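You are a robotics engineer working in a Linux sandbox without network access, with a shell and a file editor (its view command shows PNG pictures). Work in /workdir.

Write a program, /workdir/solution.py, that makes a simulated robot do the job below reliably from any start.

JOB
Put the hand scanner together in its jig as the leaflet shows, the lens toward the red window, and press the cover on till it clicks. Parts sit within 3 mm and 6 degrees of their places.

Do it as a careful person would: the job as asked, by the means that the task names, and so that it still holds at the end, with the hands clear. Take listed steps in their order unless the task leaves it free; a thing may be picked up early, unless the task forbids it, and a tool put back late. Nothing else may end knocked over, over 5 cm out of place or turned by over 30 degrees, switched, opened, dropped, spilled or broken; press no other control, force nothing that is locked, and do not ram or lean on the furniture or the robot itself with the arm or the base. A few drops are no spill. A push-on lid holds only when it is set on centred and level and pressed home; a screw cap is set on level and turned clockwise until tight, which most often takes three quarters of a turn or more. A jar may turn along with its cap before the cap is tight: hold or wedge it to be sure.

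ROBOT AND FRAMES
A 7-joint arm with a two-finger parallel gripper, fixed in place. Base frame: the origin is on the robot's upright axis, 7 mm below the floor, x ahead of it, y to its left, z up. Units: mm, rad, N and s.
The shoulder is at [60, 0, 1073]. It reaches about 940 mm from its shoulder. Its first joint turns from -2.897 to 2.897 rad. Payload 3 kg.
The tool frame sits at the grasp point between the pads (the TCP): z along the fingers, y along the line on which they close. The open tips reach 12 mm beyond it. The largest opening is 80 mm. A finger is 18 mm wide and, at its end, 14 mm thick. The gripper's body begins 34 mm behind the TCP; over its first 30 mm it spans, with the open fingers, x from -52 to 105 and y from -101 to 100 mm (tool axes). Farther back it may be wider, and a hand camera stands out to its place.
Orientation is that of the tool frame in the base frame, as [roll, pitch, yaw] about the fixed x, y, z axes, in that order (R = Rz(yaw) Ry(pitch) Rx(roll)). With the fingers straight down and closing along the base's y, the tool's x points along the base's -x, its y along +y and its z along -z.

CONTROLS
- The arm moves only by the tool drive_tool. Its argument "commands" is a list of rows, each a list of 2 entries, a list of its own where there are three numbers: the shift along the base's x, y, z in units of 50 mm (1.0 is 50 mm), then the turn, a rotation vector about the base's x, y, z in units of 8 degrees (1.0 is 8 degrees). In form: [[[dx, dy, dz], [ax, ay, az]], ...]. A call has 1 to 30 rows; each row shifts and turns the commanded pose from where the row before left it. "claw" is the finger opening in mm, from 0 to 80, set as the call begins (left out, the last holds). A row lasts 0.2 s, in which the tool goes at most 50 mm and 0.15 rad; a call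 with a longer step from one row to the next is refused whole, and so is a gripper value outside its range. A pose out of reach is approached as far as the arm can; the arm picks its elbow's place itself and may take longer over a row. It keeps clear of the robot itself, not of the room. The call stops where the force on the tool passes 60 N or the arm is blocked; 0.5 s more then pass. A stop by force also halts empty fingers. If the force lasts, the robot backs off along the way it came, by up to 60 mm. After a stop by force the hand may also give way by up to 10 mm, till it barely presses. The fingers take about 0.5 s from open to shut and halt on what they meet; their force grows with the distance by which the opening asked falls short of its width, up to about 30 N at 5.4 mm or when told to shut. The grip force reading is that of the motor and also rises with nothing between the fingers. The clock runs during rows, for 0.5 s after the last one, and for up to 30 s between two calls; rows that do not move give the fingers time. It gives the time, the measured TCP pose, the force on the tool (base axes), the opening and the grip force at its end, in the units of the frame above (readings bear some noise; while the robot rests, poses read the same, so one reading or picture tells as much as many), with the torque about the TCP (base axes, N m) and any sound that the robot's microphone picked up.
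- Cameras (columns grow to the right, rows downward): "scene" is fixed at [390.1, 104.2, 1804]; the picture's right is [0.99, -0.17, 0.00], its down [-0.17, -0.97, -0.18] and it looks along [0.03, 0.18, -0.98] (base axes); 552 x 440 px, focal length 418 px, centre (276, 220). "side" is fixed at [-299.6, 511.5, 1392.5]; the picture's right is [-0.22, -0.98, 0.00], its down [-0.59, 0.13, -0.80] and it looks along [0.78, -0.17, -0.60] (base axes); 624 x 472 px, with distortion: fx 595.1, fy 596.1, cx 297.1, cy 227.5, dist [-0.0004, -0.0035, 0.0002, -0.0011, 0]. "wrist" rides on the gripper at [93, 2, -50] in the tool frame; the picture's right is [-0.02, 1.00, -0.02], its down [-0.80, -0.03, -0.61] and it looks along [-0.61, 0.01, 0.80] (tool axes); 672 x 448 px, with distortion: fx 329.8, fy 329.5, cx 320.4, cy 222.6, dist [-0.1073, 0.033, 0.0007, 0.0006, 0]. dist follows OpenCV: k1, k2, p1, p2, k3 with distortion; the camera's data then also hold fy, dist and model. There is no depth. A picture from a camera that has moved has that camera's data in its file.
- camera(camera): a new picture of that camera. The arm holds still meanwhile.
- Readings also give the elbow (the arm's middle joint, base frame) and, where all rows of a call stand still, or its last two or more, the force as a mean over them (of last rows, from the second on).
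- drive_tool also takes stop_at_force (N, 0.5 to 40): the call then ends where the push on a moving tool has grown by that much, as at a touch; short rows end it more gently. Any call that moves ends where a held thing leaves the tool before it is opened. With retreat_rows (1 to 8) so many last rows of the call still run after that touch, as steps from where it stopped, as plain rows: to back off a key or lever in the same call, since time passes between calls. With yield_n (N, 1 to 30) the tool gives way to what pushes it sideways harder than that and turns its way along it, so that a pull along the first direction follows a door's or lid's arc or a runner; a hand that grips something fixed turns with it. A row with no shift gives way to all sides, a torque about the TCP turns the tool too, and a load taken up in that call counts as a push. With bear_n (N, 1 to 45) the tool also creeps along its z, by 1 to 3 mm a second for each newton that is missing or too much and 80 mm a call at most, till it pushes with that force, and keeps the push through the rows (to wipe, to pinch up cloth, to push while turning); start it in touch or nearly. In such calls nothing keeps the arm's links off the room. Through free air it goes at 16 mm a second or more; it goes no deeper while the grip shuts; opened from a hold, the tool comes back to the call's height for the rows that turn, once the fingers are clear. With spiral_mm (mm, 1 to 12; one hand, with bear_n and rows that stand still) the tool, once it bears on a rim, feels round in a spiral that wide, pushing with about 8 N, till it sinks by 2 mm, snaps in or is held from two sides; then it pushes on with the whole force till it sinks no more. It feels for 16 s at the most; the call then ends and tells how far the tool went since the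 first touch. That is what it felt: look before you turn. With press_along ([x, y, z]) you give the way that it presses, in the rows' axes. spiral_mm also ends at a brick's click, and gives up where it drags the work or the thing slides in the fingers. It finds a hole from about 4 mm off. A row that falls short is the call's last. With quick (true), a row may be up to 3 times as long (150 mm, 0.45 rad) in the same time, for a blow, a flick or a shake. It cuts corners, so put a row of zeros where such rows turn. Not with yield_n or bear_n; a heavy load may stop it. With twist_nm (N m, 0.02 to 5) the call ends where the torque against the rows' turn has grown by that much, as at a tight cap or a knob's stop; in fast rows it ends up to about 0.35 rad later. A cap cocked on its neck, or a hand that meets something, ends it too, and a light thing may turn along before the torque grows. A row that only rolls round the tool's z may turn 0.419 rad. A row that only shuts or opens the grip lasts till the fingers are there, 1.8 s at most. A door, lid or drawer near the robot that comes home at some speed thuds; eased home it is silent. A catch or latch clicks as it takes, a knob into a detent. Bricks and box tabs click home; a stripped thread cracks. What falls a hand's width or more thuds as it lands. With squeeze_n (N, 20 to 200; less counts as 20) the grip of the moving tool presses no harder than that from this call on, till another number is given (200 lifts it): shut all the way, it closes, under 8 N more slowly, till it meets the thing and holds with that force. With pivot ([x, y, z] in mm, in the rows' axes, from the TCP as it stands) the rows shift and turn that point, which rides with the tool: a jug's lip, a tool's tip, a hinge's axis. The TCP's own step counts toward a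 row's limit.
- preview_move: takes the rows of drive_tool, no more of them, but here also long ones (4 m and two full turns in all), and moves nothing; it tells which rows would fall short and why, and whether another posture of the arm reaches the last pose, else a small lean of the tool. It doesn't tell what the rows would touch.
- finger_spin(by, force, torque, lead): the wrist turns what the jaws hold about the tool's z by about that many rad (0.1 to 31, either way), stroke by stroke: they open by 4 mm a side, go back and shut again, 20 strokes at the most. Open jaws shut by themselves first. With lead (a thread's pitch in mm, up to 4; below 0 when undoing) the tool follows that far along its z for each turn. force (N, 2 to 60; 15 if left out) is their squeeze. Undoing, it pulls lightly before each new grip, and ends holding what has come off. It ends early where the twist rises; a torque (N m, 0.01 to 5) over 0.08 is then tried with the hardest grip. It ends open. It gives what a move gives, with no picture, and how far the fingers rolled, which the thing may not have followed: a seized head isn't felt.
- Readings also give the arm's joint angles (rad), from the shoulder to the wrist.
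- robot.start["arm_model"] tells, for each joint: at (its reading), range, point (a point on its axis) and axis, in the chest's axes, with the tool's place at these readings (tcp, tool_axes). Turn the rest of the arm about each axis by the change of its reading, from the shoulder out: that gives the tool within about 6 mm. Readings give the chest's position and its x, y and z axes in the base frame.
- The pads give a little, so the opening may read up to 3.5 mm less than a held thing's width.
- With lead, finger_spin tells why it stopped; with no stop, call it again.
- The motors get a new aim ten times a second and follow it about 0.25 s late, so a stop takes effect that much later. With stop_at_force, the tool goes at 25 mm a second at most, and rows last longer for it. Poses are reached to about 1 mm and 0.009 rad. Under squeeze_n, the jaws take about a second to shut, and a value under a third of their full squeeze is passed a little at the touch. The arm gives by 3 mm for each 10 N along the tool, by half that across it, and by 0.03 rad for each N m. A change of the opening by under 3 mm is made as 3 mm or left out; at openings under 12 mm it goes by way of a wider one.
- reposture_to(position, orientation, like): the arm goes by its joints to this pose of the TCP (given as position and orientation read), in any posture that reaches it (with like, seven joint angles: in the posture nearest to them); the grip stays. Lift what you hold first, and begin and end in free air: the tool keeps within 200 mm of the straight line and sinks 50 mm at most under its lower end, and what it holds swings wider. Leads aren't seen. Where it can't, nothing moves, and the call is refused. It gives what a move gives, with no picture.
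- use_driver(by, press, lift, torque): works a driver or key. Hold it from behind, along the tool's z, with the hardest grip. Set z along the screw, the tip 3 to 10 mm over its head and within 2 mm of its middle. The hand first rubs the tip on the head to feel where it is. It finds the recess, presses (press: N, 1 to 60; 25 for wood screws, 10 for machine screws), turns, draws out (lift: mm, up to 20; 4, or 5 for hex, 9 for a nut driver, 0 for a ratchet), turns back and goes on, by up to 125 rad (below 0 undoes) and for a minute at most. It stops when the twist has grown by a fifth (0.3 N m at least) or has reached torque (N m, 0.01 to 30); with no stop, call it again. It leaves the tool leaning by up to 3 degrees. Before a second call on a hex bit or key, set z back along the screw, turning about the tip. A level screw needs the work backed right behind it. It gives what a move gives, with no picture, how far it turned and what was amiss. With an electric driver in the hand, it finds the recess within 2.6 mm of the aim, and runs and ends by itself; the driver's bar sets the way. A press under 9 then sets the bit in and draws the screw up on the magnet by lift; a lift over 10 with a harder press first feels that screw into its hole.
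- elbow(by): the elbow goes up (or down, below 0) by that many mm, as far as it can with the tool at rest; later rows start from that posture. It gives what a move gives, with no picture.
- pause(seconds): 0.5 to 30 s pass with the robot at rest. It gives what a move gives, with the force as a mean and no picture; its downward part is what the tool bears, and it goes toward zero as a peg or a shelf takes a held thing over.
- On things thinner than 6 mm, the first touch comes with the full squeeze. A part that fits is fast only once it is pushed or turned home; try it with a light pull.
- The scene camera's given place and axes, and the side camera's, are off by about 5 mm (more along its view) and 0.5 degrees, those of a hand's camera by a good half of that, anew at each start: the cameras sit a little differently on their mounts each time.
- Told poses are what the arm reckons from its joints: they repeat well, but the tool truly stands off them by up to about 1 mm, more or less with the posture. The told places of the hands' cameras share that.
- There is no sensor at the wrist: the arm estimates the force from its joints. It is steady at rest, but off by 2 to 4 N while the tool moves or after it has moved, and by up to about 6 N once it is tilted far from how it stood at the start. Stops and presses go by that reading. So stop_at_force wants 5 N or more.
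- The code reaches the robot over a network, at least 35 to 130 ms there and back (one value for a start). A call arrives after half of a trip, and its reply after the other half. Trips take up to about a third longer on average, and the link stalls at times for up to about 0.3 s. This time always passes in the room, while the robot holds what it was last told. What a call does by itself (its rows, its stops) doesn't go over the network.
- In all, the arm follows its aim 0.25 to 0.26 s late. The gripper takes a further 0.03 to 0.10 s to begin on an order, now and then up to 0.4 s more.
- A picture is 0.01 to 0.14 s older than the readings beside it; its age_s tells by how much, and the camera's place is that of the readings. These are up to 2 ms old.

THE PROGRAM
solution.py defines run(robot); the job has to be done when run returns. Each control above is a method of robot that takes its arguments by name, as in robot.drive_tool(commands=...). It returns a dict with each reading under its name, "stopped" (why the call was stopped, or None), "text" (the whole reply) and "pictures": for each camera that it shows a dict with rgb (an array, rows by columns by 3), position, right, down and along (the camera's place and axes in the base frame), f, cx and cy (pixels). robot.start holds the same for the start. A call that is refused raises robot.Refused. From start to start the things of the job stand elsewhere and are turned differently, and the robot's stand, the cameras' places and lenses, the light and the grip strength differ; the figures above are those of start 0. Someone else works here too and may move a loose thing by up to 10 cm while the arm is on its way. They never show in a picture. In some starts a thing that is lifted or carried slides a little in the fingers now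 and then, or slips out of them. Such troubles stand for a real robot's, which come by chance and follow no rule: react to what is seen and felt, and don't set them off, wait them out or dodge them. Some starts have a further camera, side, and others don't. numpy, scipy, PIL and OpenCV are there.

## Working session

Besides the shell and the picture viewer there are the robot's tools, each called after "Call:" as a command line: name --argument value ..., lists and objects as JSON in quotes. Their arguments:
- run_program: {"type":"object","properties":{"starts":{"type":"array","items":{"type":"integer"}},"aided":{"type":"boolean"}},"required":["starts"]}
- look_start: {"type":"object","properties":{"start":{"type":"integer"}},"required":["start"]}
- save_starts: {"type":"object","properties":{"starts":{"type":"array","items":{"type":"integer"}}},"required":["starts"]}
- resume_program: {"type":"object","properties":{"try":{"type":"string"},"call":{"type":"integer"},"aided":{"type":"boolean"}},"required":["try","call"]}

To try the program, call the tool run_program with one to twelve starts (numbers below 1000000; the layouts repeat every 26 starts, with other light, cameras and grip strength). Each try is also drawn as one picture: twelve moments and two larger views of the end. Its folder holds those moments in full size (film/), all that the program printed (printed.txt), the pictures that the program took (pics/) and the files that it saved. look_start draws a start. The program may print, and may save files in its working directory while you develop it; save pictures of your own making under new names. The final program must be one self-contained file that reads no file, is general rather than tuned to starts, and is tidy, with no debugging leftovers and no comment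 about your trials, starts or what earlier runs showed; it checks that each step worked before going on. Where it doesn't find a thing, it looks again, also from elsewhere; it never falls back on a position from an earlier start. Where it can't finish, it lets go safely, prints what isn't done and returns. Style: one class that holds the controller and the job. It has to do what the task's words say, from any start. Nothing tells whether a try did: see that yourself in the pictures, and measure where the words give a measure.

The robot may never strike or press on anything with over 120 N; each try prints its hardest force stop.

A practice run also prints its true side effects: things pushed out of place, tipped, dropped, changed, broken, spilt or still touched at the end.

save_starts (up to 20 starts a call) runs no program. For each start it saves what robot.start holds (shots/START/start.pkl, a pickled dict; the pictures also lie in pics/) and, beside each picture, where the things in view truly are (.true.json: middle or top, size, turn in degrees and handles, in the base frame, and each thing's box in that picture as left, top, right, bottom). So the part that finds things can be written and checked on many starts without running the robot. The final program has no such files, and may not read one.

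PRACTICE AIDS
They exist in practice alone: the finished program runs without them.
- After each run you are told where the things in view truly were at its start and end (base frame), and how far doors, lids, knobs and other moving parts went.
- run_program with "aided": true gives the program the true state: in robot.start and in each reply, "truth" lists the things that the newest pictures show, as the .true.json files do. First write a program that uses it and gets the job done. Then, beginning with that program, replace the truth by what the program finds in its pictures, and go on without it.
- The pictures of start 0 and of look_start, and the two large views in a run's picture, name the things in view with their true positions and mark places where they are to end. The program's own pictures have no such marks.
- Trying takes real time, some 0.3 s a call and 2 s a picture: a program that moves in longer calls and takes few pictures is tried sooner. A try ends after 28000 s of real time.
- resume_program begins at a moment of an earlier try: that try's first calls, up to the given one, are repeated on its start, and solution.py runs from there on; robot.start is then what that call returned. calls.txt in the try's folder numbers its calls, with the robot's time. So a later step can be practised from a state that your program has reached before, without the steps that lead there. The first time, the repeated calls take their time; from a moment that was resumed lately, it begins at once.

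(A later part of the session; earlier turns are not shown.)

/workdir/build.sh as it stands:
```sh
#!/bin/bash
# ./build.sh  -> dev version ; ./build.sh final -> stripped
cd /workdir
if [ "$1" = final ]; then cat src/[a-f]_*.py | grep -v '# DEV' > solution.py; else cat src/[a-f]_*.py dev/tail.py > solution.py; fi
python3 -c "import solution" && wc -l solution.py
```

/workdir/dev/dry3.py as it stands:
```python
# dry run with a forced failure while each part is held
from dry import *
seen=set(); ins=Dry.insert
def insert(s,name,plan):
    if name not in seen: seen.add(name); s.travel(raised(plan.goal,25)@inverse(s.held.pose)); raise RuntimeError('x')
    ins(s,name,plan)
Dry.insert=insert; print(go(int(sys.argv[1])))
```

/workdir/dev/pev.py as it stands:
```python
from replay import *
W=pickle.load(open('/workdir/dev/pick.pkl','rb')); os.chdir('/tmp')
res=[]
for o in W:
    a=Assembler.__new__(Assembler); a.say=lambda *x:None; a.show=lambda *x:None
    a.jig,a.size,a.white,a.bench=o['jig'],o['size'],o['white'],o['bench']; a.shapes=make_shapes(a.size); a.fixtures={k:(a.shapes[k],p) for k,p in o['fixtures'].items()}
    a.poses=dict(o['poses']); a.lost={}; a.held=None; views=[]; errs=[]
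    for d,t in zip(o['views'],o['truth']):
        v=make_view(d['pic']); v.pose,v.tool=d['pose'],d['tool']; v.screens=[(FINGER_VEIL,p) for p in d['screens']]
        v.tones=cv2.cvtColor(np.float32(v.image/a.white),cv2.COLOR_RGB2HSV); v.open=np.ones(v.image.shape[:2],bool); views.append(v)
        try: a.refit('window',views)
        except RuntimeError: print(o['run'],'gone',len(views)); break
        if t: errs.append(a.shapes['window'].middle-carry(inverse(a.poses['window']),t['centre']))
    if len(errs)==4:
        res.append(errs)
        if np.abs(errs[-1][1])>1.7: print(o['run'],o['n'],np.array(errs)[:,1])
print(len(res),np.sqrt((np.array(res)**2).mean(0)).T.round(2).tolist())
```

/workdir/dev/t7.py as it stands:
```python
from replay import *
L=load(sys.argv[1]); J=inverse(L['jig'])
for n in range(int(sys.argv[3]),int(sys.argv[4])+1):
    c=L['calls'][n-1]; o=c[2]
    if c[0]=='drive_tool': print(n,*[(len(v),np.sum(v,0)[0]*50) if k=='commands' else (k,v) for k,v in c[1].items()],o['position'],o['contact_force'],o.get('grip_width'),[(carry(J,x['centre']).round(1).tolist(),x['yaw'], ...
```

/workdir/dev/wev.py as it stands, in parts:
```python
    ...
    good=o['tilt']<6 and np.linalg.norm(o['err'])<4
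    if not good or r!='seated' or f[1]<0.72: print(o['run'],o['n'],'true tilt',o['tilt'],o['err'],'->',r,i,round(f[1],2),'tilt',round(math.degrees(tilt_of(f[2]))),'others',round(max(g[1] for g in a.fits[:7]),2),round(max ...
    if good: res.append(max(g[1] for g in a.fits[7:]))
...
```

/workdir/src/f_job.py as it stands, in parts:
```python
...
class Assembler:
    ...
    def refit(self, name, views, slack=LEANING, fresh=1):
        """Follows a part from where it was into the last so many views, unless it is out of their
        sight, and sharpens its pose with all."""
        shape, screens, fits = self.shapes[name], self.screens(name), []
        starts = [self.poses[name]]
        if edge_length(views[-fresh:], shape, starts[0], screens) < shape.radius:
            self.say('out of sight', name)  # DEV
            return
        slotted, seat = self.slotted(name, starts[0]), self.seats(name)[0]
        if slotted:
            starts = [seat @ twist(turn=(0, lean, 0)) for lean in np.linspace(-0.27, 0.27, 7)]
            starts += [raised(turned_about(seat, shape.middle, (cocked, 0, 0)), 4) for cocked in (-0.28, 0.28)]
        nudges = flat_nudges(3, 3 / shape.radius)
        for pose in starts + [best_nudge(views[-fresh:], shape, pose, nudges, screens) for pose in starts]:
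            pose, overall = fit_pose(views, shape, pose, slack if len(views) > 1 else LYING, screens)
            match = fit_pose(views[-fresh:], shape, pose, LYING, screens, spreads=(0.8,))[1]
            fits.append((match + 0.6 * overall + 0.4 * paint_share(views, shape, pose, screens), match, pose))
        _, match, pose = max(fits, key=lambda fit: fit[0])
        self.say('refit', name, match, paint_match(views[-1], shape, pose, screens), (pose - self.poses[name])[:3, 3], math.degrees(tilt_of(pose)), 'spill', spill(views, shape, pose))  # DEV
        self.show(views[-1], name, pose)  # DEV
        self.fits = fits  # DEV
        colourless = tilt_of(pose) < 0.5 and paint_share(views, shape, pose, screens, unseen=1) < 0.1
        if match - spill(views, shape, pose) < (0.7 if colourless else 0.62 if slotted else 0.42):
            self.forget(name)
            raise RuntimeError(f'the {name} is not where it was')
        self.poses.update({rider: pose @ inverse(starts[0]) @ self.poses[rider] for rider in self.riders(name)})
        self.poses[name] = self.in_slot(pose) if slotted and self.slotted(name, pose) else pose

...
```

```bash
cd /workdir; export OMP_NUM_THREADS=1 OPENBLAS_NUM_THREADS=1; sed -i 's/match + 0.6 \* overall + 0.4 \* paint_share/match + overall + 0.6 * paint_share/' src/f_job.py; ./build.sh; cd dev; (python3 pev.py > /tmp/p.txt &); sed -i 's/a.fits\[:7\]/a.fits[:7]+a.fits[9:16]/; s/a.fits\[7:\]/a.fits[7:9]+a.fits[16:]/g' wev.py; python3 wev.py 0 1 2>&1 | cut -c1-100 | grep -v "start78"; cat /tmp/p.txt
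```

```text
2077 solution.py
027_start49 228 true tilt 9 [1.8 0.8 0.3] -> right 14 0.82 tilt 10 others 0.82 0.54
028_start52 117 true tilt 9 [ 2.6 -0.7 -0.7] -> right 14 0.81 tilt 9 others 0.81 0.52
028_start59 292 true tilt 9 [ 2.1  1.1 -0.1] -> right 13 0.84 tilt 8 others 0.84 0.58
030_start60 127 true tilt 9 [-1.5  0.2  0.5] -> right 10 0.82 tilt 9 others 0.82 0.55
042_start74 132 true tilt 16 [1.3 0.6 4.7] -> loose 16 0.81 tilt 16 others 0.49 0.81
042_start74 285 true tilt 16 [1.3 0.8 5. ] -> loose 7 0.82 tilt 16 others 0.58 0.82
042_start74 299 true tilt 90 [ 23.5  -5.2 -13. ] -> gone 17 0.49 tilt 15 others 0.47 0.49
042_start74 314 true tilt 90 [ 23.5  -5.2 -13. ] -> gone 13 0.5 tilt 4 others 0.52 0.51
042_start74 327 true tilt 90 [ 23.5  -5.2 -13. ] -> gone 17 0.5 tilt 16 others 0.48 0.5
042_start81 137 true tilt 16 [-1.2  1.   4.7] -> loose 16 0.81 tilt 16 others 0.45 0.81
042_start81 259 true tilt 16 [-1.1  0.6  4.9] -> loose 7 0.83 tilt 16 others 0.59 0.84
042_start81 325 true tilt 35 [-0.7  1.5  7.8] -> gone 16 0.58 tilt 16 others 0.5 0.58
042_start81 341 true tilt 35 [-1.4  0.8  7.8] -> gone 13 0.41 tilt 5 others 0.42 0.39
042_start87 307 true tilt 90 [-0.3 -0.1  0.1] -> seated 12 0.76 tilt 1 others 0.76 0.51
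042_start87 597 true tilt 90 [-0.6 -0.5  0.5] -> seated 3 0.74 tilt 0 others 0.74 0.53
109 [0.56, 0.61, 0.64]
66 [[0.85, 0.55, 0.53, 0.5], [0.69, 0.68, 0.68, 0.68], [0.67, 0.57, 0.55, 0.55]]
```

```bash
cd /workdir; export OMP_NUM_THREADS=1 OPENBLAS_NUM_THREADS=1; ./build.sh; python3 dev/lint.py; cd dev; rm -f pick.pkl win.pkl; python3 dry.py 5 17 2>&1 | tail -4 | cut -c1-200; python3 dry3.py 2 2>&1 | tail -3 | cut -c1-200
```

```text
2077 solution.py
unused def run
unused def __init__
unread attrs set()
5 Done: the scanner is 11s q1,3,5 [2.  0.9 0.7] oor 0 rep 1 | 
17 Done: the scanner is 25s q1,3,5 [1.6 0.7 0.7] oor 0 rep 0 | aside trigger 8.36; aside module 5.74; aside board 9.31
2 Done: the scanner is 23s q1,3,5 [2.2 1.4 0.8] oor 0 rep 1 | TROUBLE x
```

Call:
run_program --starts '[96,97,98,99,100,101,102,103,116,117,118,119]' --aided true

```text
start 96: the program ran to its end; ended at 531 s after 311 calls; force stops 0; side effects: none; picture: runs/044_start96/film.png
truly, at the start (base frame, mm): lower scanner shell middle [438.0, 617.0, 765.0], turned -34.0 degrees; silver scan module middle [354.0, 740.0, 768.0], turned -53.0 degrees; blue battery pack middle [236.0, 750.0, 769.0], turned 40.0 degrees; red scanner window middle [679.0, 256.0, 774.0], turned 23.0 degrees; green circuit board middle [822.0, 374.0, 758.0], turned -90.0 degrees; teal scanner trigger middle [633.0, 224.0, 765.0], turned 73.0 degrees; scanner cover middle [589.0, 399.0, 762.0], turned 163.0 degrees
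truly, at the end (base frame, mm): lower scanner shell middle [539.0, 512.0, 774.0], turned -54.0 degrees; silver scan module middle [608.0, 523.0, 780.0], turned -54.0 degrees; blue battery pack middle [483.0, 516.0, 780.0], turned 113.0 degrees; red scanner window middle [624.0, 500.0, 781.0], turned 127.0 degrees; green circuit board middle [578.0, 563.0, 787.0], turned -56.0 degrees; teal scanner trigger middle [542.0, 522.0, 782.0], turned -69.0 degrees; scanner cover middle [539.0, 512.0, 796.0], turned -54.0 degrees; scanner leaflet middle [692.0, 616.0, 887.0], turned -53.0 degrees; light switch rocker middle [882.0, 453.0, 1202.0], turned to 7.0 degrees (shut -7.0, open 7.0)
truly, parts that move: light switch rocker turns from -7 (shut) to 7 (open) degrees: 7 at the start, 7 to 7 on the way, 7 at the end; brown order box inner wall turns from 90 (shut) to 0 (open) degrees: -0 at the start, -0 to -0 on the way, -0 at the end; brown order box left front ear turns from 90 (shut) to 0 (open) degrees: -0 at the start, -0 to -0 on the way, -0 at the end; brown order box wall top turns from 90 (shut) to 0 (open) degrees: -0 at the start, -0 to -0 on the way, -0 at the end; brown order box front wall turns from 90 (shut) to 0 (open) degrees: -0 at the start, -0 to -0 on the way, -0 at the end
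Done: the scanner is together.

start 97: the program ran to its end; ended at 613 s after 348 calls; force stops 0; side effects: none; picture: runs/044_start97/film.png
truly, at the start (base frame, mm): lower scanner shell middle [466.0, 280.0, 756.0], turned 134.0 degrees; silver scan module middle [293.0, 806.0, 759.0], turned 69.0 degrees; blue battery pack middle [130.0, 710.0, 759.0], turned -170.0 degrees; red scanner window middle [473.0, 132.0, 764.0], turned 35.0 degrees; green circuit board middle [711.0, 139.0, 748.0], turned 87.0 degrees; teal scanner trigger middle [638.0, 207.0, 753.0], turned 117.0 degrees; scanner cover middle [299.0, 543.0, 752.0], turned 119.0 degrees; button tin middle [367.0, -139.0, 750.0], turned -42.0 degrees; shoelace pack middle [515.0, -92.0, 749.0], turned 73.0 degrees; light switch rocker middle [715.0, 321.0, 1193.0], turned to 7.0 degrees (shut -7.0, open 7.0)
truly, at the end (base frame, mm): lower scanner shell middle [379.0, 415.0, 764.0], turned -60.0 degrees; silver scan module middle [447.0, 420.0, 770.0], turned -59.0 degrees; blue battery pack middle [323.0, 425.0, 771.0], turned 107.0 degrees; red scanner window middle [462.0, 396.0, 771.0], turned -59.0 degrees; green circuit board middle [422.0, 462.0, 778.0], turned -60.0 degrees; teal scanner trigger middle [383.0, 425.0, 772.0], turned -74.0 degrees; scanner cover middle [379.0, 415.0, 786.0], turned -60.0 degrees; scanner leaflet middle [511.0, 554.0, 885.0], turned -58.0 degrees; light switch rocker middle [715.0, 321.0, 1193.0], turned to 7.0 degrees (shut -7.0, open 7.0)
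truly, parts that move: light switch rocker turns from -7 (shut) to 7 (open) degrees: 7 at the start, 7 to 7 on the way, 7 at the end; brown order box inner wall turns from 90 (shut) to 0 (open) degrees: -0 at the start, -0 to -0 on the way, -0 at the end; brown order box wall top turns from 90 (shut) to 0 (open) degrees: -0 at the start, -0 to -0 on the way, -0 at the end; brown order box front wall turns from 90 (shut) to 0 (open) degrees: -0 at the start, -0 to -0 on the way, -0 at the end; brown order box left front ear turns from 90 (shut) to 0 (open) degrees: -0 at the start, -0 to -0 on the way, -0 at the end; brown order box right front ear turns from 90 (shut) to 0 (open) degrees: -0 at the start, -0 to -0 on the way, -0 at the end; brown order box left side turns from 90 (shut) to 0 (open) degrees: 0 at the start, 0 to 0 on the way, 0 at the end
Done: the scanner is together.

start 98: the program ran to its end; ended at 591 s after 338 calls; force stops 0; side effects: none; picture: runs/044_start98/film.png
truly, at the start (base frame, mm): lower scanner shell middle [439.0, 625.0, 746.0], turned -43.0 degrees; silver scan module middle [539.0, 465.0, 756.0], turned -47.0 degrees; blue battery pack middle [378.0, 715.0, 749.0], turned -148.0 degrees; red scanner window middle [742.0, 235.0, 753.0], turned 40.0 degrees; green circuit board middle [841.0, 276.0, 738.0], turned -65.0 degrees; teal scanner trigger middle [395.0, 786.0, 743.0], turned -127.0 degrees; scanner cover middle [679.0, 357.0, 742.0], turned -48.0 degrees; scanner leaflet middle [712.0, 599.0, 869.0], turned -43.0 degrees
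truly, at the end (base frame, mm): lower scanner shell middle [572.0, 482.0, 754.0], turned -44.0 degrees; silver scan module middle [634.0, 504.0, 759.0], turned -44.0 degrees; blue battery pack middle [518.0, 476.0, 760.0], turned 122.0 degrees; red scanner window middle [653.0, 485.0, 760.0], turned -44.0 degrees; green circuit board middle [599.0, 536.0, 766.0], turned -44.0 degrees; teal scanner trigger middle [573.0, 492.0, 761.0], turned -59.0 degrees; scanner cover middle [572.0, 482.0, 775.0], turned -44.0 degrees; scanner leaflet middle [712.0, 599.0, 869.0], turned -43.0 degrees; light switch rocker middle [920.0, 485.0, 1183.0], turned to 7.0 degrees (shut -7.0, open 7.0)
truly, parts that move: brown order box inner wall turns from 90 (shut) to 0 (open) degrees: -0 at the start, -0 to -0 on the way, -0 at the end; brown order box wall top turns from 90 (shut) to 0 (open) degrees: -0 at the start, -0 to -0 on the way, -0 at the end; brown order box front wall turns from 90 (shut) to 0 (open) degrees: -0 at the start, -0 to -0 on the way, -0 at the end; brown order box left front ear turns from 90 (shut) to 0 (open) degrees: -0 at the start, -0 to -0 on the way, -0 at the end; light switch rocker turns from -7 (shut) to 7 (open) degrees: 7 at the start, 7 to 7 on the way, 7 at the end
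Done: the scanner is together.

start 99: the program ran to its end; ended at 523 s after 315 calls; force stops 0; side effects: none; picture: runs/044_start99/film.png
truly, at the start (base frame, mm): lower scanner shell middle [513.0, 336.0, 748.0], turned -42.0 degrees; silver scan module middle [465.0, 461.0, 751.0], turned 49.0 degrees; blue battery pack middle [546.0, 598.0, 751.0], turned 127.0 degrees; red scanner window middle [792.0, -33.0, 756.0], turned 36.0 degrees; green circuit board middle [845.0, -3.0, 742.0], turned 17.0 degrees; teal scanner trigger middle [923.0, -84.0, 745.0], turned -179.0 degrees; scanner cover middle [744.0, 103.0, 744.0], turned -161.0 degrees
truly, at the end (base frame, mm): lower scanner shell middle [647.0, 227.0, 756.0], turned -49.0 degrees; silver scan module middle [714.0, 245.0, 763.0], turned -48.0 degrees; blue battery pack middle [589.0, 227.0, 763.0], turned -63.0 degrees; red scanner window middle [733.0, 223.0, 764.0], turned 131.0 degrees; green circuit board middle [681.0, 283.0, 770.0], turned -50.0 degrees; teal scanner trigger middle [649.0, 238.0, 765.0], turned -64.0 degrees; scanner cover middle [646.0, 227.0, 779.0], turned -49.0 degrees; scanner leaflet middle [784.0, 348.0, 866.0], turned -49.0 degrees; light switch rocker middle [993.0, 198.0, 1184.0], turned to 7.0 degrees (shut -7.0, open 7.0)
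truly, parts that move: light switch rocker turns from -7 (shut) to 7 (open) degrees: 7 at the start, 7 to 7 on the way, 7 at the end; brown order box inner wall turns from 90 (shut) to 0 (open) degrees: -0 at the start, -0 to -0 on the way, -0 at the end; brown order box wall top turns from 90 (shut) to 0 (open) degrees: -0 at the start, -0 to -0 on the way, -0 at the end; brown order box front wall turns from 90 (shut) to 0 (open) degrees: -0 at the start, -0 to -0 on the way, -0 at the end; brown order box left front ear turns from 90 (shut) to 0 (open) degrees: -0 at the start, -0 to -0 on the way, -0 at the end; brown order box left side turns from 90 (shut) to 0 (open) degrees: 0 at the start, 0 to 0 on the way, 0 at the end
Done: the scanner is together.

start 100: the program ran to its end; ended at 633 s after 363 calls; force stops 0; side effects: none; picture: runs/044_start100/film.png
truly, at the start (base frame, mm): lower scanner shell middle [351.0, 544.0, 750.0], turned -25.0 degrees; silver scan module middle [781.0, 286.0, 753.0], turned -58.0 degrees; blue battery pack middle [388.0, 731.0, 754.0], turned -2.0 degrees; red scanner window middle [694.0, 227.0, 759.0], turned 52.0 degrees; green circuit board middle [862.0, 300.0, 743.0], turned 25.0 degrees; teal scanner trigger middle [238.0, 682.0, 747.0], turned 84.0 degrees; scanner cover middle [614.0, 338.0, 747.0], turned -164.0 degrees
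truly, at the end (base frame, mm): lower scanner shell middle [502.0, 443.0, 759.0], turned -40.0 degrees; silver scan module middle [567.0, 472.0, 765.0], turned -40.0 degrees; blue battery pack middle [445.0, 434.0, 766.0], turned 125.0 degrees; red scanner window middle [589.0, 453.0, 766.0], turned -40.0 degrees; green circuit board middle [528.0, 504.0, 773.0], turned -39.0 degrees; teal scanner trigger middle [502.0, 454.0, 767.0], turned -54.0 degrees; scanner cover middle [502.0, 443.0, 781.0], turned -40.0 degrees; scanner leaflet middle [620.0, 583.0, 881.0], turned -40.0 degrees; light switch rocker middle [850.0, 467.0, 1187.0], turned to 7.0 degrees (shut -7.0, open 7.0)
truly, parts that move: brown order box inner wall turns from 90 (shut) to 0 (open) degrees: -0 at the start, -0 to -0 on the way, -0 at the end; brown order box wall top turns from 90 (shut) to 0 (open) degrees: -0 at the start, -0 to -0 on the way, -0 at the end; brown order box front wall turns from 90 (shut) to 0 (open) degrees: -0 at the start, -0 to -0 on the way, -0 at the end; brown order box left front ear turns from 90 (shut) to 0 (open) degrees: -0 at the start, -0 to -0 on the way, -0 at the end; light switch rocker turns from -7 (shut) to 7 (open) degrees: 7 at the start, 7 to 7 on the way, 7 at the end; brown order box left side turns from 90 (shut) to 0 (open) degrees: 0 at the start, 0 to 0 on the way, 0 at the end
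Trouble: the shell is not where it was.
Done: the scanner is together.

start 101: the program ran to its end; ended at 594 s after 364 calls; force stops 0; side effects: none; picture: runs/044_start101/film.png
truly, at the start (base frame, mm): lower scanner shell middle [410.0, 696.0, 756.0], turned 30.0 degrees; silver scan module middle [235.0, 644.0, 758.0], turned -115.0 degrees; blue battery pack middle [356.0, 446.0, 759.0], turned -72.0 degrees; red scanner window middle [602.0, 85.0, 763.0], turned 28.0 degrees; green circuit board middle [759.0, 252.0, 749.0], turned 7.0 degrees; teal scanner trigger middle [616.0, 181.0, 753.0], turned 27.0 degrees; scanner cover middle [551.0, 237.0, 752.0], turned -50.0 degrees; shoelace pack middle [722.0, -96.0, 751.0], turned -4.0 degrees; button tin middle [576.0, -245.0, 751.0], turned -97.0 degrees; brown order box inner wall middle [694.0, -219.0, 743.0], turned to -0.0 degrees (shut 90.0, open 0.0); brown order box wall top middle [711.0, -243.0, 743.0], turned to -0.0 degrees (shut 90.0, open 0.0); light switch rocker middle [810.0, 313.0, 1194.0], turned to 7.0 degrees (shut -7.0, open 7.0); brown order box front wall middle [729.0, -267.0, 743.0], turned to -0.0 degrees (shut 90.0, open 0.0)
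truly, at the end (base frame, mm): lower scanner shell middle [467.0, 370.0, 763.0], turned -54.0 degrees; silver scan module middle [529.0, 381.0, 769.0], turned -54.0 degrees; blue battery pack middle [356.0, 446.0, 759.0], turned -72.0 degrees; red scanner window middle [533.0, 376.0, 787.0], turned 135.0 degrees; green circuit board middle [759.0, 252.0, 749.0], turned 7.0 degrees; teal scanner trigger middle [616.0, 181.0, 753.0], turned 27.0 degrees; scanner cover middle [551.0, 237.0, 752.0], turned -50.0 degrees; scanner leaflet middle [612.0, 464.0, 884.0], turned -54.0 degrees
truly, parts that move: brown order box inner wall turns from 90 (shut) to 0 (open) degrees: -0 at the start, -0 to -0 on the way, -0 at the end; brown order box wall top turns from 90 (shut) to 0 (open) degrees: -0 at the start, -0 to -0 on the way, -0 at the end; light switch rocker turns from -7 (shut) to 7 (open) degrees: 7 at the start, 7 to 7 on the way, 7 at the end; brown order box front wall turns from 90 (shut) to 0 (open) degrees: -0 at the start, -0 to -0 on the way, -0 at the end; brown order box left front ear turns from 90 (shut) to 0 (open) degrees: -0 at the start, -0 to -0 on the way, -0 at the end; brown order box right front ear turns from 90 (shut) to 0 (open) degrees: -0 at the start, -0 to -0 on the way, -0 at the end
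Trouble: the window is not where it was.
Trouble: the fingers did not get down beside the window.
Trouble: the fingers did not get down beside the window.
Trouble: the fingers did not get down beside the window.
Trouble: the fingers did not get down beside the window.
Trouble: the fingers did not get down beside the window.
Trouble: the fingers did not get down beside the window.
Trouble: the fingers did not get down beside the window.
Trouble: the fingers did not get down beside the window.
Trouble: the fingers did not get down beside the window.
Trouble: the fingers did not get down beside the window.
Trouble: the fingers did not get down beside the window.
Trouble: the fingers did not get down beside the window.
Trouble: the fingers did not get down beside the window.
Trouble: the fingers did not get down beside the window.
Trouble: the fingers did not get down beside the window.
Not done: window, board, battery, trigger, cover not home.

start 102: the program ran to its end; ended at 491 s after 305 calls; force stops 0; side effects: none; picture: runs/044_start102/film.png
truly, at the start (base frame, mm): 
truly, at the end (base frame, mm): lower scanner shell middle [411.0, 405.0, 753.0], turned -44.0 degrees; silver scan module middle [469.0, 427.0, 759.0], turned -44.0 degrees; blue battery pack middle [360.0, 400.0, 759.0], turned -58.0 degrees; red scanner window middle [487.0, 409.0, 759.0], turned 137.0 degrees; green circuit board middle [437.0, 456.0, 765.0], turned -44.0 degrees; teal scanner trigger middle [412.0, 414.0, 760.0], turned -56.0 degrees; scanner cover middle [411.0, 405.0, 773.0], turned -44.0 degrees; scanner leaflet middle [536.0, 539.0, 880.0], turned -43.0 degrees
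truly, parts that move: light switch rocker turns from -7 (shut) to 7 (open) degrees: 7 at the start, 7 to 7 on the way, 7 at the end
Done: the scanner is together.

start 103: the program ran to its end; ended at 580 s after 333 calls; force stops 0; side effects: none; picture: runs/044_start103/film.png
truly, at the start (base frame, mm): lower scanner shell middle [325.0, 821.0, 754.0], turned 143.0 degrees; silver scan module middle [236.0, 691.0, 756.0], turned -110.0 degrees; blue battery pack middle [346.0, 600.0, 757.0], turned -113.0 degrees; red scanner window middle [586.0, 237.0, 761.0], turned 41.0 degrees; green circuit board middle [618.0, 130.0, 746.0], turned 51.0 degrees; teal scanner trigger middle [581.0, 184.0, 751.0], turned 145.0 degrees; scanner cover middle [525.0, 344.0, 750.0], turned -165.0 degrees
truly, at the end (base frame, mm): lower scanner shell middle [437.0, 488.0, 762.0], turned -49.0 degrees; silver scan module middle [499.0, 505.0, 767.0], turned -49.0 degrees; blue battery pack middle [383.0, 488.0, 768.0], turned -63.0 degrees; red scanner window middle [517.0, 484.0, 768.0], turned 131.0 degrees; green circuit board middle [469.0, 540.0, 774.0], turned -49.0 degrees; teal scanner trigger middle [438.0, 498.0, 769.0], turned -63.0 degrees; scanner cover middle [437.0, 488.0, 782.0], turned -49.0 degrees; scanner leaflet middle [574.0, 608.0, 888.0], turned -49.0 degrees; light switch rocker middle [783.0, 458.0, 1191.0], turned to 7.0 degrees (shut -7.0, open 7.0)
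truly, parts that move: brown order box inner wall turns from 90 (shut) to 0 (open) degrees: -0 at the start, -0 to -0 on the way, -0 at the end; brown order box wall top turns from 90 (shut) to 0 (open) degrees: -0 at the start, -0 to -0 on the way, -0 at the end; brown order box front wall turns from 90 (shut) to 0 (open) degrees: -0 at the start, -0 to -0 on the way, -0 at the end; brown order box left front ear turns from 90 (shut) to 0 (open) degrees: -0 at the start, -0 to -0 on the way, -0 at the end; brown order box right front ear turns from 90 (shut) to 0 (open) degrees: -0 at the start, -0 to -0 on the way, -0 at the end; light switch rocker turns from -7 (shut) to 7 (open) degrees: 7 at the start, 7 to 7 on the way, 7 at the end; brown order box left side turns from 90 (shut) to 0 (open) degrees: 0 at the start, 0 to 0 on the way, 0 at the end
Trouble: the module is not where it was.
Done: the scanner is together.

start 116: the program ran to its end; ended at 767 s after 431 calls; force stops 0; side effects: none; picture: runs/044_start116/film.png
truly, at the start (base frame, mm): lower scanner shell middle [311.0, 560.0, 756.0], turned -29.0 degrees; silver scan module middle [203.0, 736.0, 758.0], turned 0.0 degrees; blue battery pack middle [289.0, 808.0, 759.0], turned 140.0 degrees; red scanner window middle [581.0, 201.0, 763.0], turned 54.0 degrees; green circuit board middle [763.0, 206.0, 749.0], turned -85.0 degrees; teal scanner trigger middle [580.0, 118.0, 753.0], turned 156.0 degrees; scanner cover middle [528.0, 326.0, 752.0], turned -53.0 degrees; scanner leaflet middle [581.0, 558.0, 893.0], turned -48.0 degrees; light switch rocker middle [781.0, 433.0, 1194.0], turned to 7.0 degrees (shut -7.0, open 7.0)
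truly, at the end (base frame, mm): lower scanner shell middle [434.0, 455.0, 763.0], turned -48.0 degrees; silver scan module middle [495.0, 473.0, 769.0], turned -48.0 degrees; blue battery pack middle [381.0, 454.0, 769.0], turned -62.0 degrees; red scanner window middle [513.0, 453.0, 770.0], turned -47.0 degrees; green circuit board middle [464.0, 506.0, 776.0], turned -48.0 degrees; teal scanner trigger middle [435.0, 465.0, 771.0], turned -62.0 degrees; scanner cover middle [434.0, 455.0, 784.0], turned -48.0 degrees; scanner leaflet middle [581.0, 558.0, 893.0], turned -48.0 degrees
truly, parts that move: light switch rocker turns from -7 (shut) to 7 (open) degrees: 7 at the start, 7 to 7 on the way, 7 at the end; brown order box inner wall turns from 90 (shut) to 0 (open) degrees: -0 at the start, -0 to -0 on the way, -0 at the end; brown order box wall top turns from 90 (shut) to 0 (open) degrees: -0 at the start, -0 to -0 on the way, -0 at the end; brown order box front wall turns from 90 (shut) to 0 (open) degrees: -0 at the start, -0 to -0 on the way, -0 at the end; brown order box left front ear turns from 90 (shut) to 0 (open) degrees: -0 at the start, -0 to -0 on the way, -0 at the end; brown order box right front ear turns from 90 (shut) to 0 (open) degrees: -0 at the start, -0 to -0 on the way, -0 at the end; brown order box left side turns from 90 (shut) to 0 (open) degrees: 0 at the start, 0 to 0 on the way, 0 at the end
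Trouble: the shell slipped out of the fingers.
Trouble: the shell slipped out of the fingers.
Trouble: the shell slipped out of the fingers.
Trouble: the shell slipped out of the fingers.
Trouble: the shell slipped out of the fingers.
Done: the scanner is together.

start 117: the program ran to its end; ended at 652 s after 384 calls; force stops 0; side effects: none; picture: runs/044_start117/film.png
truly, at the start (base frame, mm): lower scanner shell middle [237.0, 621.0, 751.0], turned -24.0 degrees; silver scan module middle [656.0, 480.0, 753.0], turned 40.0 degrees; blue battery pack middle [116.0, 728.0, 754.0], turned -95.0 degrees; red scanner window middle [623.0, 382.0, 758.0], turned 47.0 degrees; green circuit board middle [788.0, 450.0, 744.0], turned -54.0 degrees; teal scanner trigger middle [152.0, 827.0, 748.0], turned 6.0 degrees; scanner cover middle [514.0, 451.0, 748.0], turned -52.0 degrees
truly, at the end (base frame, mm): lower scanner shell middle [388.0, 564.0, 759.0], turned -30.0 degrees; silver scan module middle [441.0, 600.0, 764.0], turned -30.0 degrees; blue battery pack middle [339.0, 547.0, 765.0], turned -44.0 degrees; red scanner window middle [464.0, 587.0, 765.0], turned 150.0 degrees; green circuit board middle [401.0, 622.0, 771.0], turned -30.0 degrees; teal scanner trigger middle [387.0, 574.0, 766.0], turned -44.0 degrees; scanner cover middle [388.0, 564.0, 779.0], turned -30.0 degrees; scanner leaflet middle [476.0, 718.0, 883.0], turned -28.0 degrees; light switch rocker middle [725.0, 650.0, 1189.0], turned to 7.0 degrees (shut -7.0, open 7.0)
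truly, parts that move: brown order box inner wall turns from 90 (shut) to 0 (open) degrees: -0 at the start, -0 to -0 on the way, -0 at the end; brown order box wall top turns from 90 (shut) to 0 (open) degrees: -0 at the start, -0 to -0 on the way, -0 at the end; brown order box front wall turns from 90 (shut) to 0 (open) degrees: -0 at the start, -0 to -0 on the way, -0 at the end; brown order box right front ear turns from 90 (shut) to 0 (open) degrees: -0 at the start, -0 to -0 on the way, -0 at the end; brown order box left front ear turns from 90 (shut) to 0 (open) degrees: -0 at the start, -0 to -0 on the way, -0 at the end; light switch rocker turns from -7 (shut) to 7 (open) degrees: 7 at the start, 7 to 7 on the way, 7 at the end; brown order box left side turns from 90 (shut) to 0 (open) degrees: 0 at the start, 0 to 0 on the way, 0 at the end
Trouble: the board is not where it was.
Trouble: the trigger slipped out of the fingers.
Done: the scanner is together.

start 118: the program ran to its end; ended at 555 s after 332 calls; force stops 0; side effects: none; picture: runs/044_start118/film.png
truly, at the start (base frame, mm): lower scanner shell middle [342.0, 498.0, 751.0], turned 20.0 degrees; silver scan module middle [230.0, 649.0, 754.0], turned 20.0 degrees; blue battery pack middle [749.0, 193.0, 754.0], turned -92.0 degrees; red scanner window middle [561.0, 90.0, 759.0], turned 33.0 degrees; green circuit board middle [775.0, 89.0, 744.0], turned -75.0 degrees; teal scanner trigger middle [441.0, 679.0, 749.0], turned 79.0 degrees; scanner cover middle [538.0, 202.0, 748.0], turned -46.0 degrees; button tin middle [516.0, -175.0, 747.0], turned -71.0 degrees; shoelace pack middle [631.0, -67.0, 758.0], turned -7.0 degrees; brown order box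 inner wall middle [631.0, -231.0, 738.0], turned to -0.0 degrees (shut 90.0, open 0.0); brown order box wall top middle [646.0, -256.0, 738.0], turned to -0.0 degrees (shut 90.0, open 0.0); brown order box right front ear middle [557.0, -347.0, 738.0], turned to -0.0 degrees (shut 90.0, open 0.0); brown order box front wall middle [662.0, -282.0, 738.0], turned to -0.0 degrees (shut 90.0, open 0.0)
truly, at the end (base frame, mm): lower scanner shell middle [455.0, 376.0, 759.0], turned -59.0 degrees; silver scan module middle [517.0, 382.0, 764.0], turned -59.0 degrees; blue battery pack middle [405.0, 385.0, 765.0], turned -72.0 degrees; red scanner window middle [531.0, 359.0, 765.0], turned -59.0 degrees; green circuit board middle [494.0, 420.0, 771.0], turned -58.0 degrees; teal scanner trigger middle [458.0, 385.0, 766.0], turned -73.0 degrees; scanner cover middle [455.0, 376.0, 779.0], turned -59.0 degrees; scanner leaflet middle [613.0, 451.0, 886.0], turned -59.0 degrees; light switch rocker middle [792.0, 289.0, 1190.0], turned to 7.0 degrees (shut -7.0, open 7.0)
truly, parts that move: brown order box inner wall turns from 90 (shut) to 0 (open) degrees: -0 at the start, -0 to -0 on the way, -0 at the end; brown order box wall top turns from 90 (shut) to 0 (open) degrees: -0 at the start, -0 to -0 on the way, -0 at the end; brown order box right front ear turns from 90 (shut) to 0 (open) degrees: -0 at the start, -0 to -0 on the way, -0 at the end; brown order box front wall turns from 90 (shut) to 0 (open) degrees: -0 at the start, -0 to -0 on the way, -0 at the end; brown order box left front ear turns from 90 (shut) to 0 (open) degrees: -0 at the start, -0 to -0 on the way, -0 at the end; light switch rocker turns from -7 (shut) to 7 (open) degrees: 7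 at the start, 7 to 7 on the way, 7 at the end; brown order box left side turns from 90 (shut) to 0 (open) degrees: 0 at the start, 0 to 0 on the way, 0 at the end
Trouble: the battery is not where it was.
Done: the scanner is together.

start 119: the program ran to its end; ended at 514 s after 312 calls; force stops 0; side effects: none; picture: runs/044_start119/film.png
truly, at the start (base frame, mm): lower scanner shell middle [350.0, 451.0, 747.0], turned -64.0 degrees; silver scan module middle [242.0, 538.0, 749.0], turned -107.0 degrees; blue battery pack middle [298.0, 633.0, 750.0], turned -96.0 degrees; red scanner window middle [636.0, 72.0, 754.0], turned 56.0 degrees; green circuit board middle [772.0, 168.0, 740.0], turned 83.0 degrees; teal scanner trigger middle [682.0, 160.0, 744.0], turned 21.0 degrees; scanner cover middle [576.0, 243.0, 744.0], turned 164.0 degrees; scanner leaflet middle [649.0, 446.0, 870.0], turned -51.0 degrees; light switch rocker middle [830.0, 321.0, 1186.0], turned to 7.0 degrees (shut -7.0, open 7.0)
truly, at the end (base frame, mm): lower scanner shell middle [483.0, 351.0, 754.0], turned -49.0 degrees; silver scan module middle [542.0, 367.0, 760.0], turned -50.0 degrees; blue battery pack middle [433.0, 351.0, 760.0], turned -63.0 degrees; red scanner window middle [558.0, 348.0, 761.0], turned -50.0 degrees; green circuit board middle [513.0, 399.0, 766.0], turned -49.0 degrees; teal scanner trigger middle [484.0, 361.0, 761.0], turned -64.0 degrees; scanner cover middle [483.0, 351.0, 774.0], turned -49.0 degrees; scanner leaflet middle [649.0, 446.0, 870.0], turned -51.0 degrees; light switch rocker middle [830.0, 321.0, 1186.0], turned to 7.0 degrees (shut -7.0, open 7.0)
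truly, parts that move: light switch rocker turns from -7 (shut) to 7 (open) degrees: 7 at the start, 7 to 7 on the way, 7 at the end; brown order box inner wall turns from 90 (shut) to 0 (open) degrees: -0 at the start, -0 to -0 on the way, -0 at the end; brown order box left front ear turns from 90 (shut) to 0 (open) degrees: -0 at the start, -0 to -0 on the way, -0 at the end; brown order box wall top turns from 90 (shut) to 0 (open) degrees: -0 at the start, -0 to -0 on the way, -0 at the end; brown order box front wall turns from 90 (shut) to 0 (open) degrees: -0 at the start, -0 to -0 on the way, -0 at the end
Done: the scanner is together.
```

```bash
cd /workdir/dev; export OMP_NUM_THREADS=1 OPENBLAS_NUM_THREADS=1; awk '/PLAN window/{f=1} f' ../runs/044_start101/say.txt | grep -v "still\|refit shell" | head -26 | cut -c1-130; grep "PLAN shell\|grip\|TROUBLE" ../runs/044_start116/say.txt | head -16 | cut -c1-100
```

```text
103 PLAN window 5.83 2.64 20.64 8.63 [0.0 0.0 40.9] 0.00 89.85
106 refit window 0.90 0.97 [-0.2 0.0 -0.0] 0.79 spill 0.00
109 refit window 0.69 0.83 [-0.0 -0.1 -0.2] 0.13 spill 0.00
112 refit window 0.68 0.78 [-0.1 -0.1 0.0] 0.07 spill 0.00
115 refit window 0.75 0.47 [-0.1 -0.1 0.1] 0.01 spill 0.00
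116 grip 1.50 2.64 59.90 [-3.3 0.4 0.2]
118 held window 0.87 1 [-0.1 -0.3 -1.2] [2.4 0.0 1.4]
123 held window 0.72 1 [0.1 0.1 0.0] [-0.2 -0.0 0.2]
126 held window 0.85 1 [0.0 0.5 0.2] [-0.4 0.0 -1.5]
127 aimed [-0.2 0.1 4.0] [0.2 0.1 -0.1]
128 lowered [-0.1 -0.1 1.0] False [0.7 0.8 -0.6]
129 held window 0.81 1 [-0.0 0.1 -0.2] [-0.0 0.0 -0.2]
137 refit window 0.47 0.12 [3.2 -3.3 -1.0] 10.31 spill 0.00
137 TROUBLE the window is not where it was
147 askew window 0.46
147 found window 0.71 [true [0.6 -0.2 -0.8] -99.5 90] 90.01
147 aside window 25.74 [-149.4 43.0 1.8] 35.68 False 0.07 90.00
150 refit window 0.66 0.94 [-0.1 0.3 -0.1] 90.15 spill 0.00
153 refit window 0.74 0.95 [-0.1 -0.9 0.7] 90.20 spill 0.00
156 refit window 0.74 0.93 [-0.1 -0.1 0.3] 90.32 spill 0.00
159 TROUBLE the fingers did not get down beside the window
160 aside window 25.49 [-149.4 43.0 1.8] 35.68 False 0.36 90.00
163 refit window 0.65 0.93 [0.1 -0.0 -0.1] 90.41 spill 0.00
166 refit window 0.74 0.98 [-0.0 0.3 -0.1] 90.86 spill 0.00
169 refit window 0.76 0.92 [-0.1 0.0 -0.1] 90.77 spill 0.00
172 TROUBLE the fingers did not get down beside the window
38 PLAN shell 0.56 41.85 59.85 0 [-23.1 5.6 17.0] 0.00 76.20
48 grip 41.00 41.85 50.70 [0.9 -0.2 0.8]
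52 TROUBLE the shell slipped out of the fingers
62 PLAN shell 0.90 41.85 59.85 0 [-23.1 5.6 19.0] 0.00 76.20
72 grip 41.00 41.85 50.90 [1.0 0.1 0.5]
76 TROUBLE the shell slipped out of the fingers
86 PLAN shell 0.70 41.85 59.85 0 [-23.1 5.6 17.0] 0.00 76.20
96 grip 40.60 41.85 51.10 [-0.1 0.3 0.8]
104 TROUBLE the shell slipped out of the fingers
114 PLAN shell 0.56 41.85 59.85 0 [-23.1 5.6 17.0] 0.00 76.20
124 grip 41.00 41.85 50.50 [-2.2 1.2 0.3]
125 TROUBLE the shell slipped out of the fingers
135 PLAN shell 0.56 41.85 59.85 0 [-23.1 5.6 17.0] 0.00 -103.80
146 grip 41.00 41.85 50.90 [-0.1 0.9 0.5]
147 TROUBLE the shell slipped out of the fingers
158 PLAN shell 1.88 41.85 59.85 0 [-22.6 7.6 17.4] 20.00 76.20
```

```bash
cd /workdir/dev; export OMP_NUM_THREADS=1 OPENBLAS_NUM_THREADS=1; python3 t7.py 044_start101 window 127 137 | cut -c1-200; echo; python3 t7.py 044_start101 window 157 159 | cut -c1-200; python3 t7.py 044_start101 module 159 159 | cut -c1-200; echo; for r in "48 52" "96 104" "123 125" "145 147"; do python3 t7.py 044_start116 shell $r | cut -c1-210; echo; done
```

```text
127 (4, array([ 0.2, -0.1, -5.8])) [543.4, 359.3, 805.3] [0.7, 0.6, -1.1] 1.5 [([53.2, 55.9, 41.5], 126.0, 0)] 
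128 (5, array([ 0.,  0., -4.])) ('stop_at_force', 6) [543.5, 359.5, 802.3] [0.7, 0.8, -0.6] 1.5 [([53.2, 55.9, 37.5], 126.0, 0)] 
130 (3, array([0., 0., 0.])) ('claw', 12.0) [543.6, 359.5, 801.9] [0.7, 0.7, -1.0] 11.6 [([50.2, 56.8, 37.5], 126.0, 5)] 
131 (7, array([ 0.4, -0.6, 21. ])) [543.7, 359.4, 823.0] [0.6, 1.8, -0.5] 11.6 [([50.2, 56.8, 58.5], 126.0, 3)] 
133 (8, array([ -6.9, -15.8,  46.8])) ('claw', 80) [537.0, 343.7, 869.8] [1.1, 1.3, -1.3] 80.1 [([33.8, 56.4, 46.5], 135.0, 90)] 
136 (14, array([17.6,  1.8,  0. ])) ('claw', 80) [554.7, 345.1, 869.6] [0.6, 1.9, 0.1] 80.1 [([33.8, 56.4, 46.5], 135.0, 90)] 

157 (3, array([ -0. ,   0.2, -19.6])) ('claw', 53.68098436283745) [523.7, 370.5, 830.2] [0.8, 0.4, -0.3] 54.1 [([33.8, 56.4, 46.5], 135.0, 90)] 
158 (8, array([  0.2,  -0.1, -30. ])) ('stop_at_force', 6) [523.6, 370.5, 800.3] [3.5, -0.2, -0.9] 54.1 [([33.8, 56.4, 46.5], 135.0, 90)] 
159 (7, array([ 0.,  0., -7.])) ('stop_at_force', 6) [523.6, 370.2, 792.6] [3.2, 1.2, -0.7] 54.1 [([33.8, 56.4, 46.5], 135.0, 90)] 
159 (7, array([ 0.,  0., -7.])) ('stop_at_force', 6) [523.6, 370.2, 792.6] [3.2, 1.2, -0.7] 54.1 [([27.4, 56.2, 28.5], -54.0, 0)] 

48 (3, array([0., 0., 0.])) ('claw', 0.0) [292.7, 576.3, 758.1] [0.9, -0.2, 0.8] 41.0 [([-160.2, -21.3, 15.7], -29.0, 0)] 
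49 (5, array([ 0.,  0., 12.])) [292.7, 576.0, 769.8] [1.0, 0.6, -1.7] 41.0 [([-160.2, -21.3, 26.7], -29.0, 0)] 
52 (13, array([129. , -99.1,  37.3])) ('stop_at_force', 15) [351.6, 530.7, 804.2] [-0.5, 1.2, -0.1] 0.0 [([-105.3, -15.6, 25.7], -33.0, 11)] stopped in row 5: the held thing left th

96 (3, array([0., 0., 0.])) ('claw', 0.0) [391.6, 486.7, 780.6] [-0.1, 0.3, 0.8] 40.6 [([-28.9, -14.6, 32.7], -44.0, 10)] 
97 (5, array([ 0.,  0., 12.])) [391.8, 486.3, 792.9] [0.7, 0.8, -1.3] 40.6 [([-28.9, -14.6, 44.7], -44.0, 10)] 
100 (7, array([ 31.9, -10.7,  16.2])) ('stop_at_force', 15) [423.3, 475.9, 809.4] [0.1, 1.0, -0.7] 40.6 [([0.8, 0.4, 65.7], -48.0, 0)] 
101 (2, array([-1.,  1.,  0.])) [422.6, 476.1, 809.3] [-0.1, 0.6, 0.0] 40.6 [([0.1, -0.4, 65.7], -48.0, 0)] 
104 (4, array([ -0. ,   0.1, -18. ])) ('stop_at_force', 15) [422.4, 476.8, 790.7] [-0.2, 0.7, 1.2] 0.0 [([0.1, -0.4, 22.7], -48.0, 0)] stopped in row 4: the held thing left th

124 (3, array([0., 0., 0.])) ('claw', 0.0) [422.0, 475.4, 766.0] [-2.2, 1.2, 0.3] 41.0 [([0.9, -1.0, 23.7], -48.0, 0)] 
125 (7, array([ 0.,  0., 24.])) [423.1, 474.4, 788.8] [-0.2, -0.2, -0.2] 25.3 [([9.6, -4.9, 37.7], -46.0, 7)] stopped in row 5: the held thing left th

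146 (3, array([0., 0., 0.])) ('claw', 0.0) [421.7, 475.5, 766.5] [-0.1, 0.9, 0.5] 41.0 [([0.9, -1.0, 22.7], -48.0, 0)] 
147 (7, array([ 0.,  0., 24.])) [421.5, 475.6, 791.0] [-0.1, -0.4, -0.7] 0.0 [([0.1, -0.4, 22.7], -48.0, 0)] stopped in row 7: the held thing left th
```

```bash
cd /workdir; sed -n '/    def crowding/,/    def plan_home/p;/    def plan_aside/,/    def in_the_way/p' src/f_job.py
```

```text
    def crowding(self, tool, openings, things):
        """The cost of bringing the hand to a pose among these things, and the best of the openings."""
        room = math.inf
        for limb, thing in itertools.product(self.limbs(tool), things):
            room = min(room, clearance(limb, thing, 10))
            if room < 1:
                return math.inf, None
        solid = [thing for thing in things if all(thing is not self.fixtures[side] for side in ('left', 'right'))]
        best = (math.inf, None)
        for rank, opening in enumerate(openings):
            least = min(clearance(finger, thing, 3) for finger in self.fingers(tool, opening) for thing in solid)
            if least < 0.6:
                break
            best = min(best, (0.7 * (3 - least) ** 2 + 0.7 * (len(openings) - 1 - rank) ** 2, opening))
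        return best[0] + (10 - room) / 5, best[1]

    def closes_freely(self, name, grip, tool):
        """Whether the fingers meet nothing else as they push a part into line."""
        openings = np.arange(grip.width + 2, grip.span, 12)
        swept = [finger for opening in openings for finger in self.fingers(tool, opening)]
        swept.append((self.shapes[name], raised(tool @ inverse(grip.hold), 3)))
        return all(clearance(a, b, 3) > 0.5 for a in swept for b in self.things(name, 'left', 'right'))

    def transfers(self, name, grips, start, goal, count=1, bare=False):
        """The best plans for taking a part from pose to pose; with bare, only the bench counts at the goal."""
        def ease(grip, lean):
            take = start @ grip.approach
            repeats = sum(np.less(gap(take, tool), (15, 0.3)).all() for tool in self.taken)
            strain = self.strain(take) + (0 if bare else self.strain(goal @ grip.hold))
            return grip.cost + 4 * lean @ lean + 3 * repeats ** 2 + strain

        shape, things, plans = self.shapes[name], self.things(name), []
        drops = np.arange(self.size * SEATS[name][4] - 1.5, 0, -1) if name == 'window' and not bare else [0]
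        leans = np.arccos(np.clip([-grip.hold[:3, 2] for grip in grips] @ np.c_[start[2, :3], goal[2, :3]], -1, 1))
        costs = [(ease(grip, lean), grip) for grip, lean in zip(grips, leans) if max(lean) < 1.25]
        for cost, grip in sorted(costs, key=lambda pair: pair[0]):
            if cost >= (plans[count - 1].cost if len(plans) >= count else 40):
                break
            take = start @ grip.approach
            if min(clearance(finger, (shape, start)) for finger in self.fingers(take, grip.span + 4)) < 0.6:
                continue
            taking, opening = self.crowding(take, np.minimum(grip.span + np.array([6, 11, 18]), 80), things)
            if taking == math.inf or grip.rough and not self.closes_freely(name, grip, take):
                continue
            for drop in drops:
                putting = self.crowding(raised(goal, drop) @ grip.hold, [max(grip.width + 5, 12)],
                                        [self.fixtures['bench']] if bare else things)[0]
                if putting == math.inf:
                    break
                plans.append(Record(cost=cost + taking + putting + drop / 4, grip=grip, opening=opening,
                                    start=start, goal=goal, drop=drop))
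            plans.sort(key=lambda plan: plan.cost)
        return plans[:count]

    def plan_home(self, name, start):
    def plan_aside(self, name):
        """A plan for setting a part down in the open: upright if that can be, else half way to upright,
        else as it lies."""
        def turnings(start, rest, count=1):
            goal = standing(shape, short_of(shape, rest, start), *self.jig[:3, 3], 0)
            return self.transfers(name, self.grips[name], start, goal, count, True)

        def onward(rests):
            return lambda goal: (self.plan_home(name, goal) if tilt_of(goal) < 0.5 else
                                 cheapest(plan for rest in rests for plan in turnings(goal, rest))).cost

        def stages():
            yield UPRIGHT, turnings(start, UPRIGHT, 25), onward([])
            halves = [(rest, turnings(start, rest, 25), onward([UPRIGHT]))
                      for rest in HALF_WAY[name] if tilt_of(start) > 0.5]
            yield from sorted(halves, key=lambda stage: cheapest(stage[1]).cost)
            rest = max(RESTS[name] + HALF_WAY[name], key=lambda rest: rest[2, :3] @ start[2, :3])
            grips, goal = rough_grips(shape, self.grips[name], start), standing(shape, rest, *self.jig[:3, 3], 0)
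            yield rest, self.transfers(name, grips, start, goal, 25, True), onward([UPRIGHT, *HALF_WAY[name]])

        shape, start = self.shapes[name], self.poses[name]
        plans = (self.plan_place(name, *stage) for stage in stages())
        return next((plan for plan in plans if plan is not NO_PLAN), NO_PLAN)

    def plan_drag(self, name):
        """The easiest pose with the shut fingertips on a part's top, between its middle and its near corner."""
        shape, pose, things, plans, best = self.shapes[name], self.poses[name], self.things(name), [], NO_PLAN
        corners = carry(pose, shape.corners)
        top = corners[corners[:, 2] > corners[:, 2].max() - 1]
        near = min(top, key=lambda corner: math.dist(corner, self.shoulder))
        middle = np.r_[carry(pose, shape.middle)[:2], near[2]]
        outward = planar(yaw=math.atan2(*(middle - self.shoulder)[1::-1]))
        for aside, ahead, yaw in lattice(np.linspace(-0.6, 0.6, 19), np.linspace(0, 0.9, 19), np.arange(36) * PI / 18):
            tool = outward @ twist(turn=(aside, -ahead, 0)) @ planar(yaw=yaw) @ DOWN
            tips = carry(tool, level(rectangle(0, 0, 16, 24), TIP))
            lowest = tips[tips[:, 2] < tips[:, 2].min() + 0.5].mean(0)
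            for share in (0, 0.3, 0.45, 0.6):
                placed = nudged(tool, middle + share * (near - middle) - lowest)
                plans.append(Record(cost=self.strain(placed) + math.hypot(aside, ahead) + 3 * share, tool=placed))
        for plan in sorted(plans, key=lambda plan: plan.cost):
            if plan.cost < best.cost:
                best = cheapest([best, changed(plan, cost=plan.cost + self.crowding(plan.tool, [0], things)[0])])
        return best

    def in_the_way(self, name):
```

```bash
cd /workdir; grep -n "shell" runs/044_start116/say.txt | sed -n 20,52p | cut -c1-120 | grep -v "still\|held"; sed -n '/^def right_way_round/,/^def label_up/p' src/e_parts.py
```

```text
47:86 found shell 0.75 [true [-0.7 0.0 -0.7] -0.4 10] 9.84
48:86 PLAN shell 0.70 41.85 59.85 0 [-23.1 5.6 17.0] 0.00 76.20
49:89 refit shell 0.73 0.98 [-0.2 0.3 -0.0] 9.92 spill 0.00
50:92 refit shell 0.71 0.95 [0.1 -0.1 0.0] 9.93 spill 0.00
52:95 refit shell 0.70 0.97 [-0.1 0.0 -0.0] 9.86 spill 0.00
57:104 TROUBLE the shell slipped out of the fingers
59:114 askew shell 0.79
60:114 found shell 0.79 [true [-0.2 0.4 -0.0] 0.1 0] 0.08
61:114 PLAN shell 0.56 41.85 59.85 0 [-23.1 5.6 17.0] 0.00 76.20
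62:117 refit shell 0.81 0.97 [0.1 -0.3 0.0] 0.06 spill 0.00
63:120 refit shell 0.75 1.00 [-0.3 0.2 0.2] 0.09 spill 0.00
66:123 refit shell 0.68 None [0.0 -0.1 -0.0] 0.11 spill 0.00
69:125 TROUBLE the shell slipped out of the fingers
72:135 found shell 0.80 [true [-0.7 0.5 0.0] -0.0 0] 0.07
73:135 PLAN shell 0.56 41.85 59.85 0 [-23.1 5.6 17.0] 0.00 -103.80
74:139 refit shell 0.81 0.99 [-0.0 0.1 0.0] 0.10 spill 0.00
75:142 refit shell 0.74 0.99 [0.0 -0.1 0.1] 0.19 spill 0.00
77:145 refit shell 0.70 0.99 [0.0 -0.0 0.0] 0.11 spill 0.00
80:147 TROUBLE the shell slipped out of the fingers
83:158 found shell 0.80 [true [-0.5 0.1 0.2] -0.3 0] 0.12
84:158 PLAN shell 1.88 41.85 59.85 0 [-22.6 7.6 17.4] 20.00 76.20
85:161 refit shell 0.83 0.96 [0.1 -0.0 0.1] 0.07 spill 0.00
86:164 refit shell 0.77 0.98 [-0.1 0.0 -0.0] 0.07 spill 0.00
89:167 refit shell 0.71 1.00 [-0.0 -0.0 0.1] 0.11 spill 0.00
def right_way_round(views, shape, pose, floor, others):
    """Tries the turns in which a part has much the same outline and is not sunk in the floor. Gives the
    best pose and its match. The board's plain back matches more easily than its front."""
    def rating(fit):
        sunk = carry(fit[0], shape.corners)[:, 2].min() < floor - 6
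        return fit[1] - sunk - 0.15 * (shape.name == 'board' and fit[0][2, 2] < -0.9)

    rolls, spins = {'module': (4, 2), 'board': (2, 4)}.get(shape.name, (1, 1))
    poses = [turned_about(pose, shape.blocks[0].mean(0), (0, 2 * PI * roll / rolls, 0), (0, 0, 2 * PI * spin / spins))
             for roll in range(rolls) for spin in range(spins)]
    return max((fit_pose(views, shape, pose, LEANING, others, spreads=(2, 1.3, 1, 0.8)) for pose in poses), key=rating)


def label_up(views, shape, pose, others):
```

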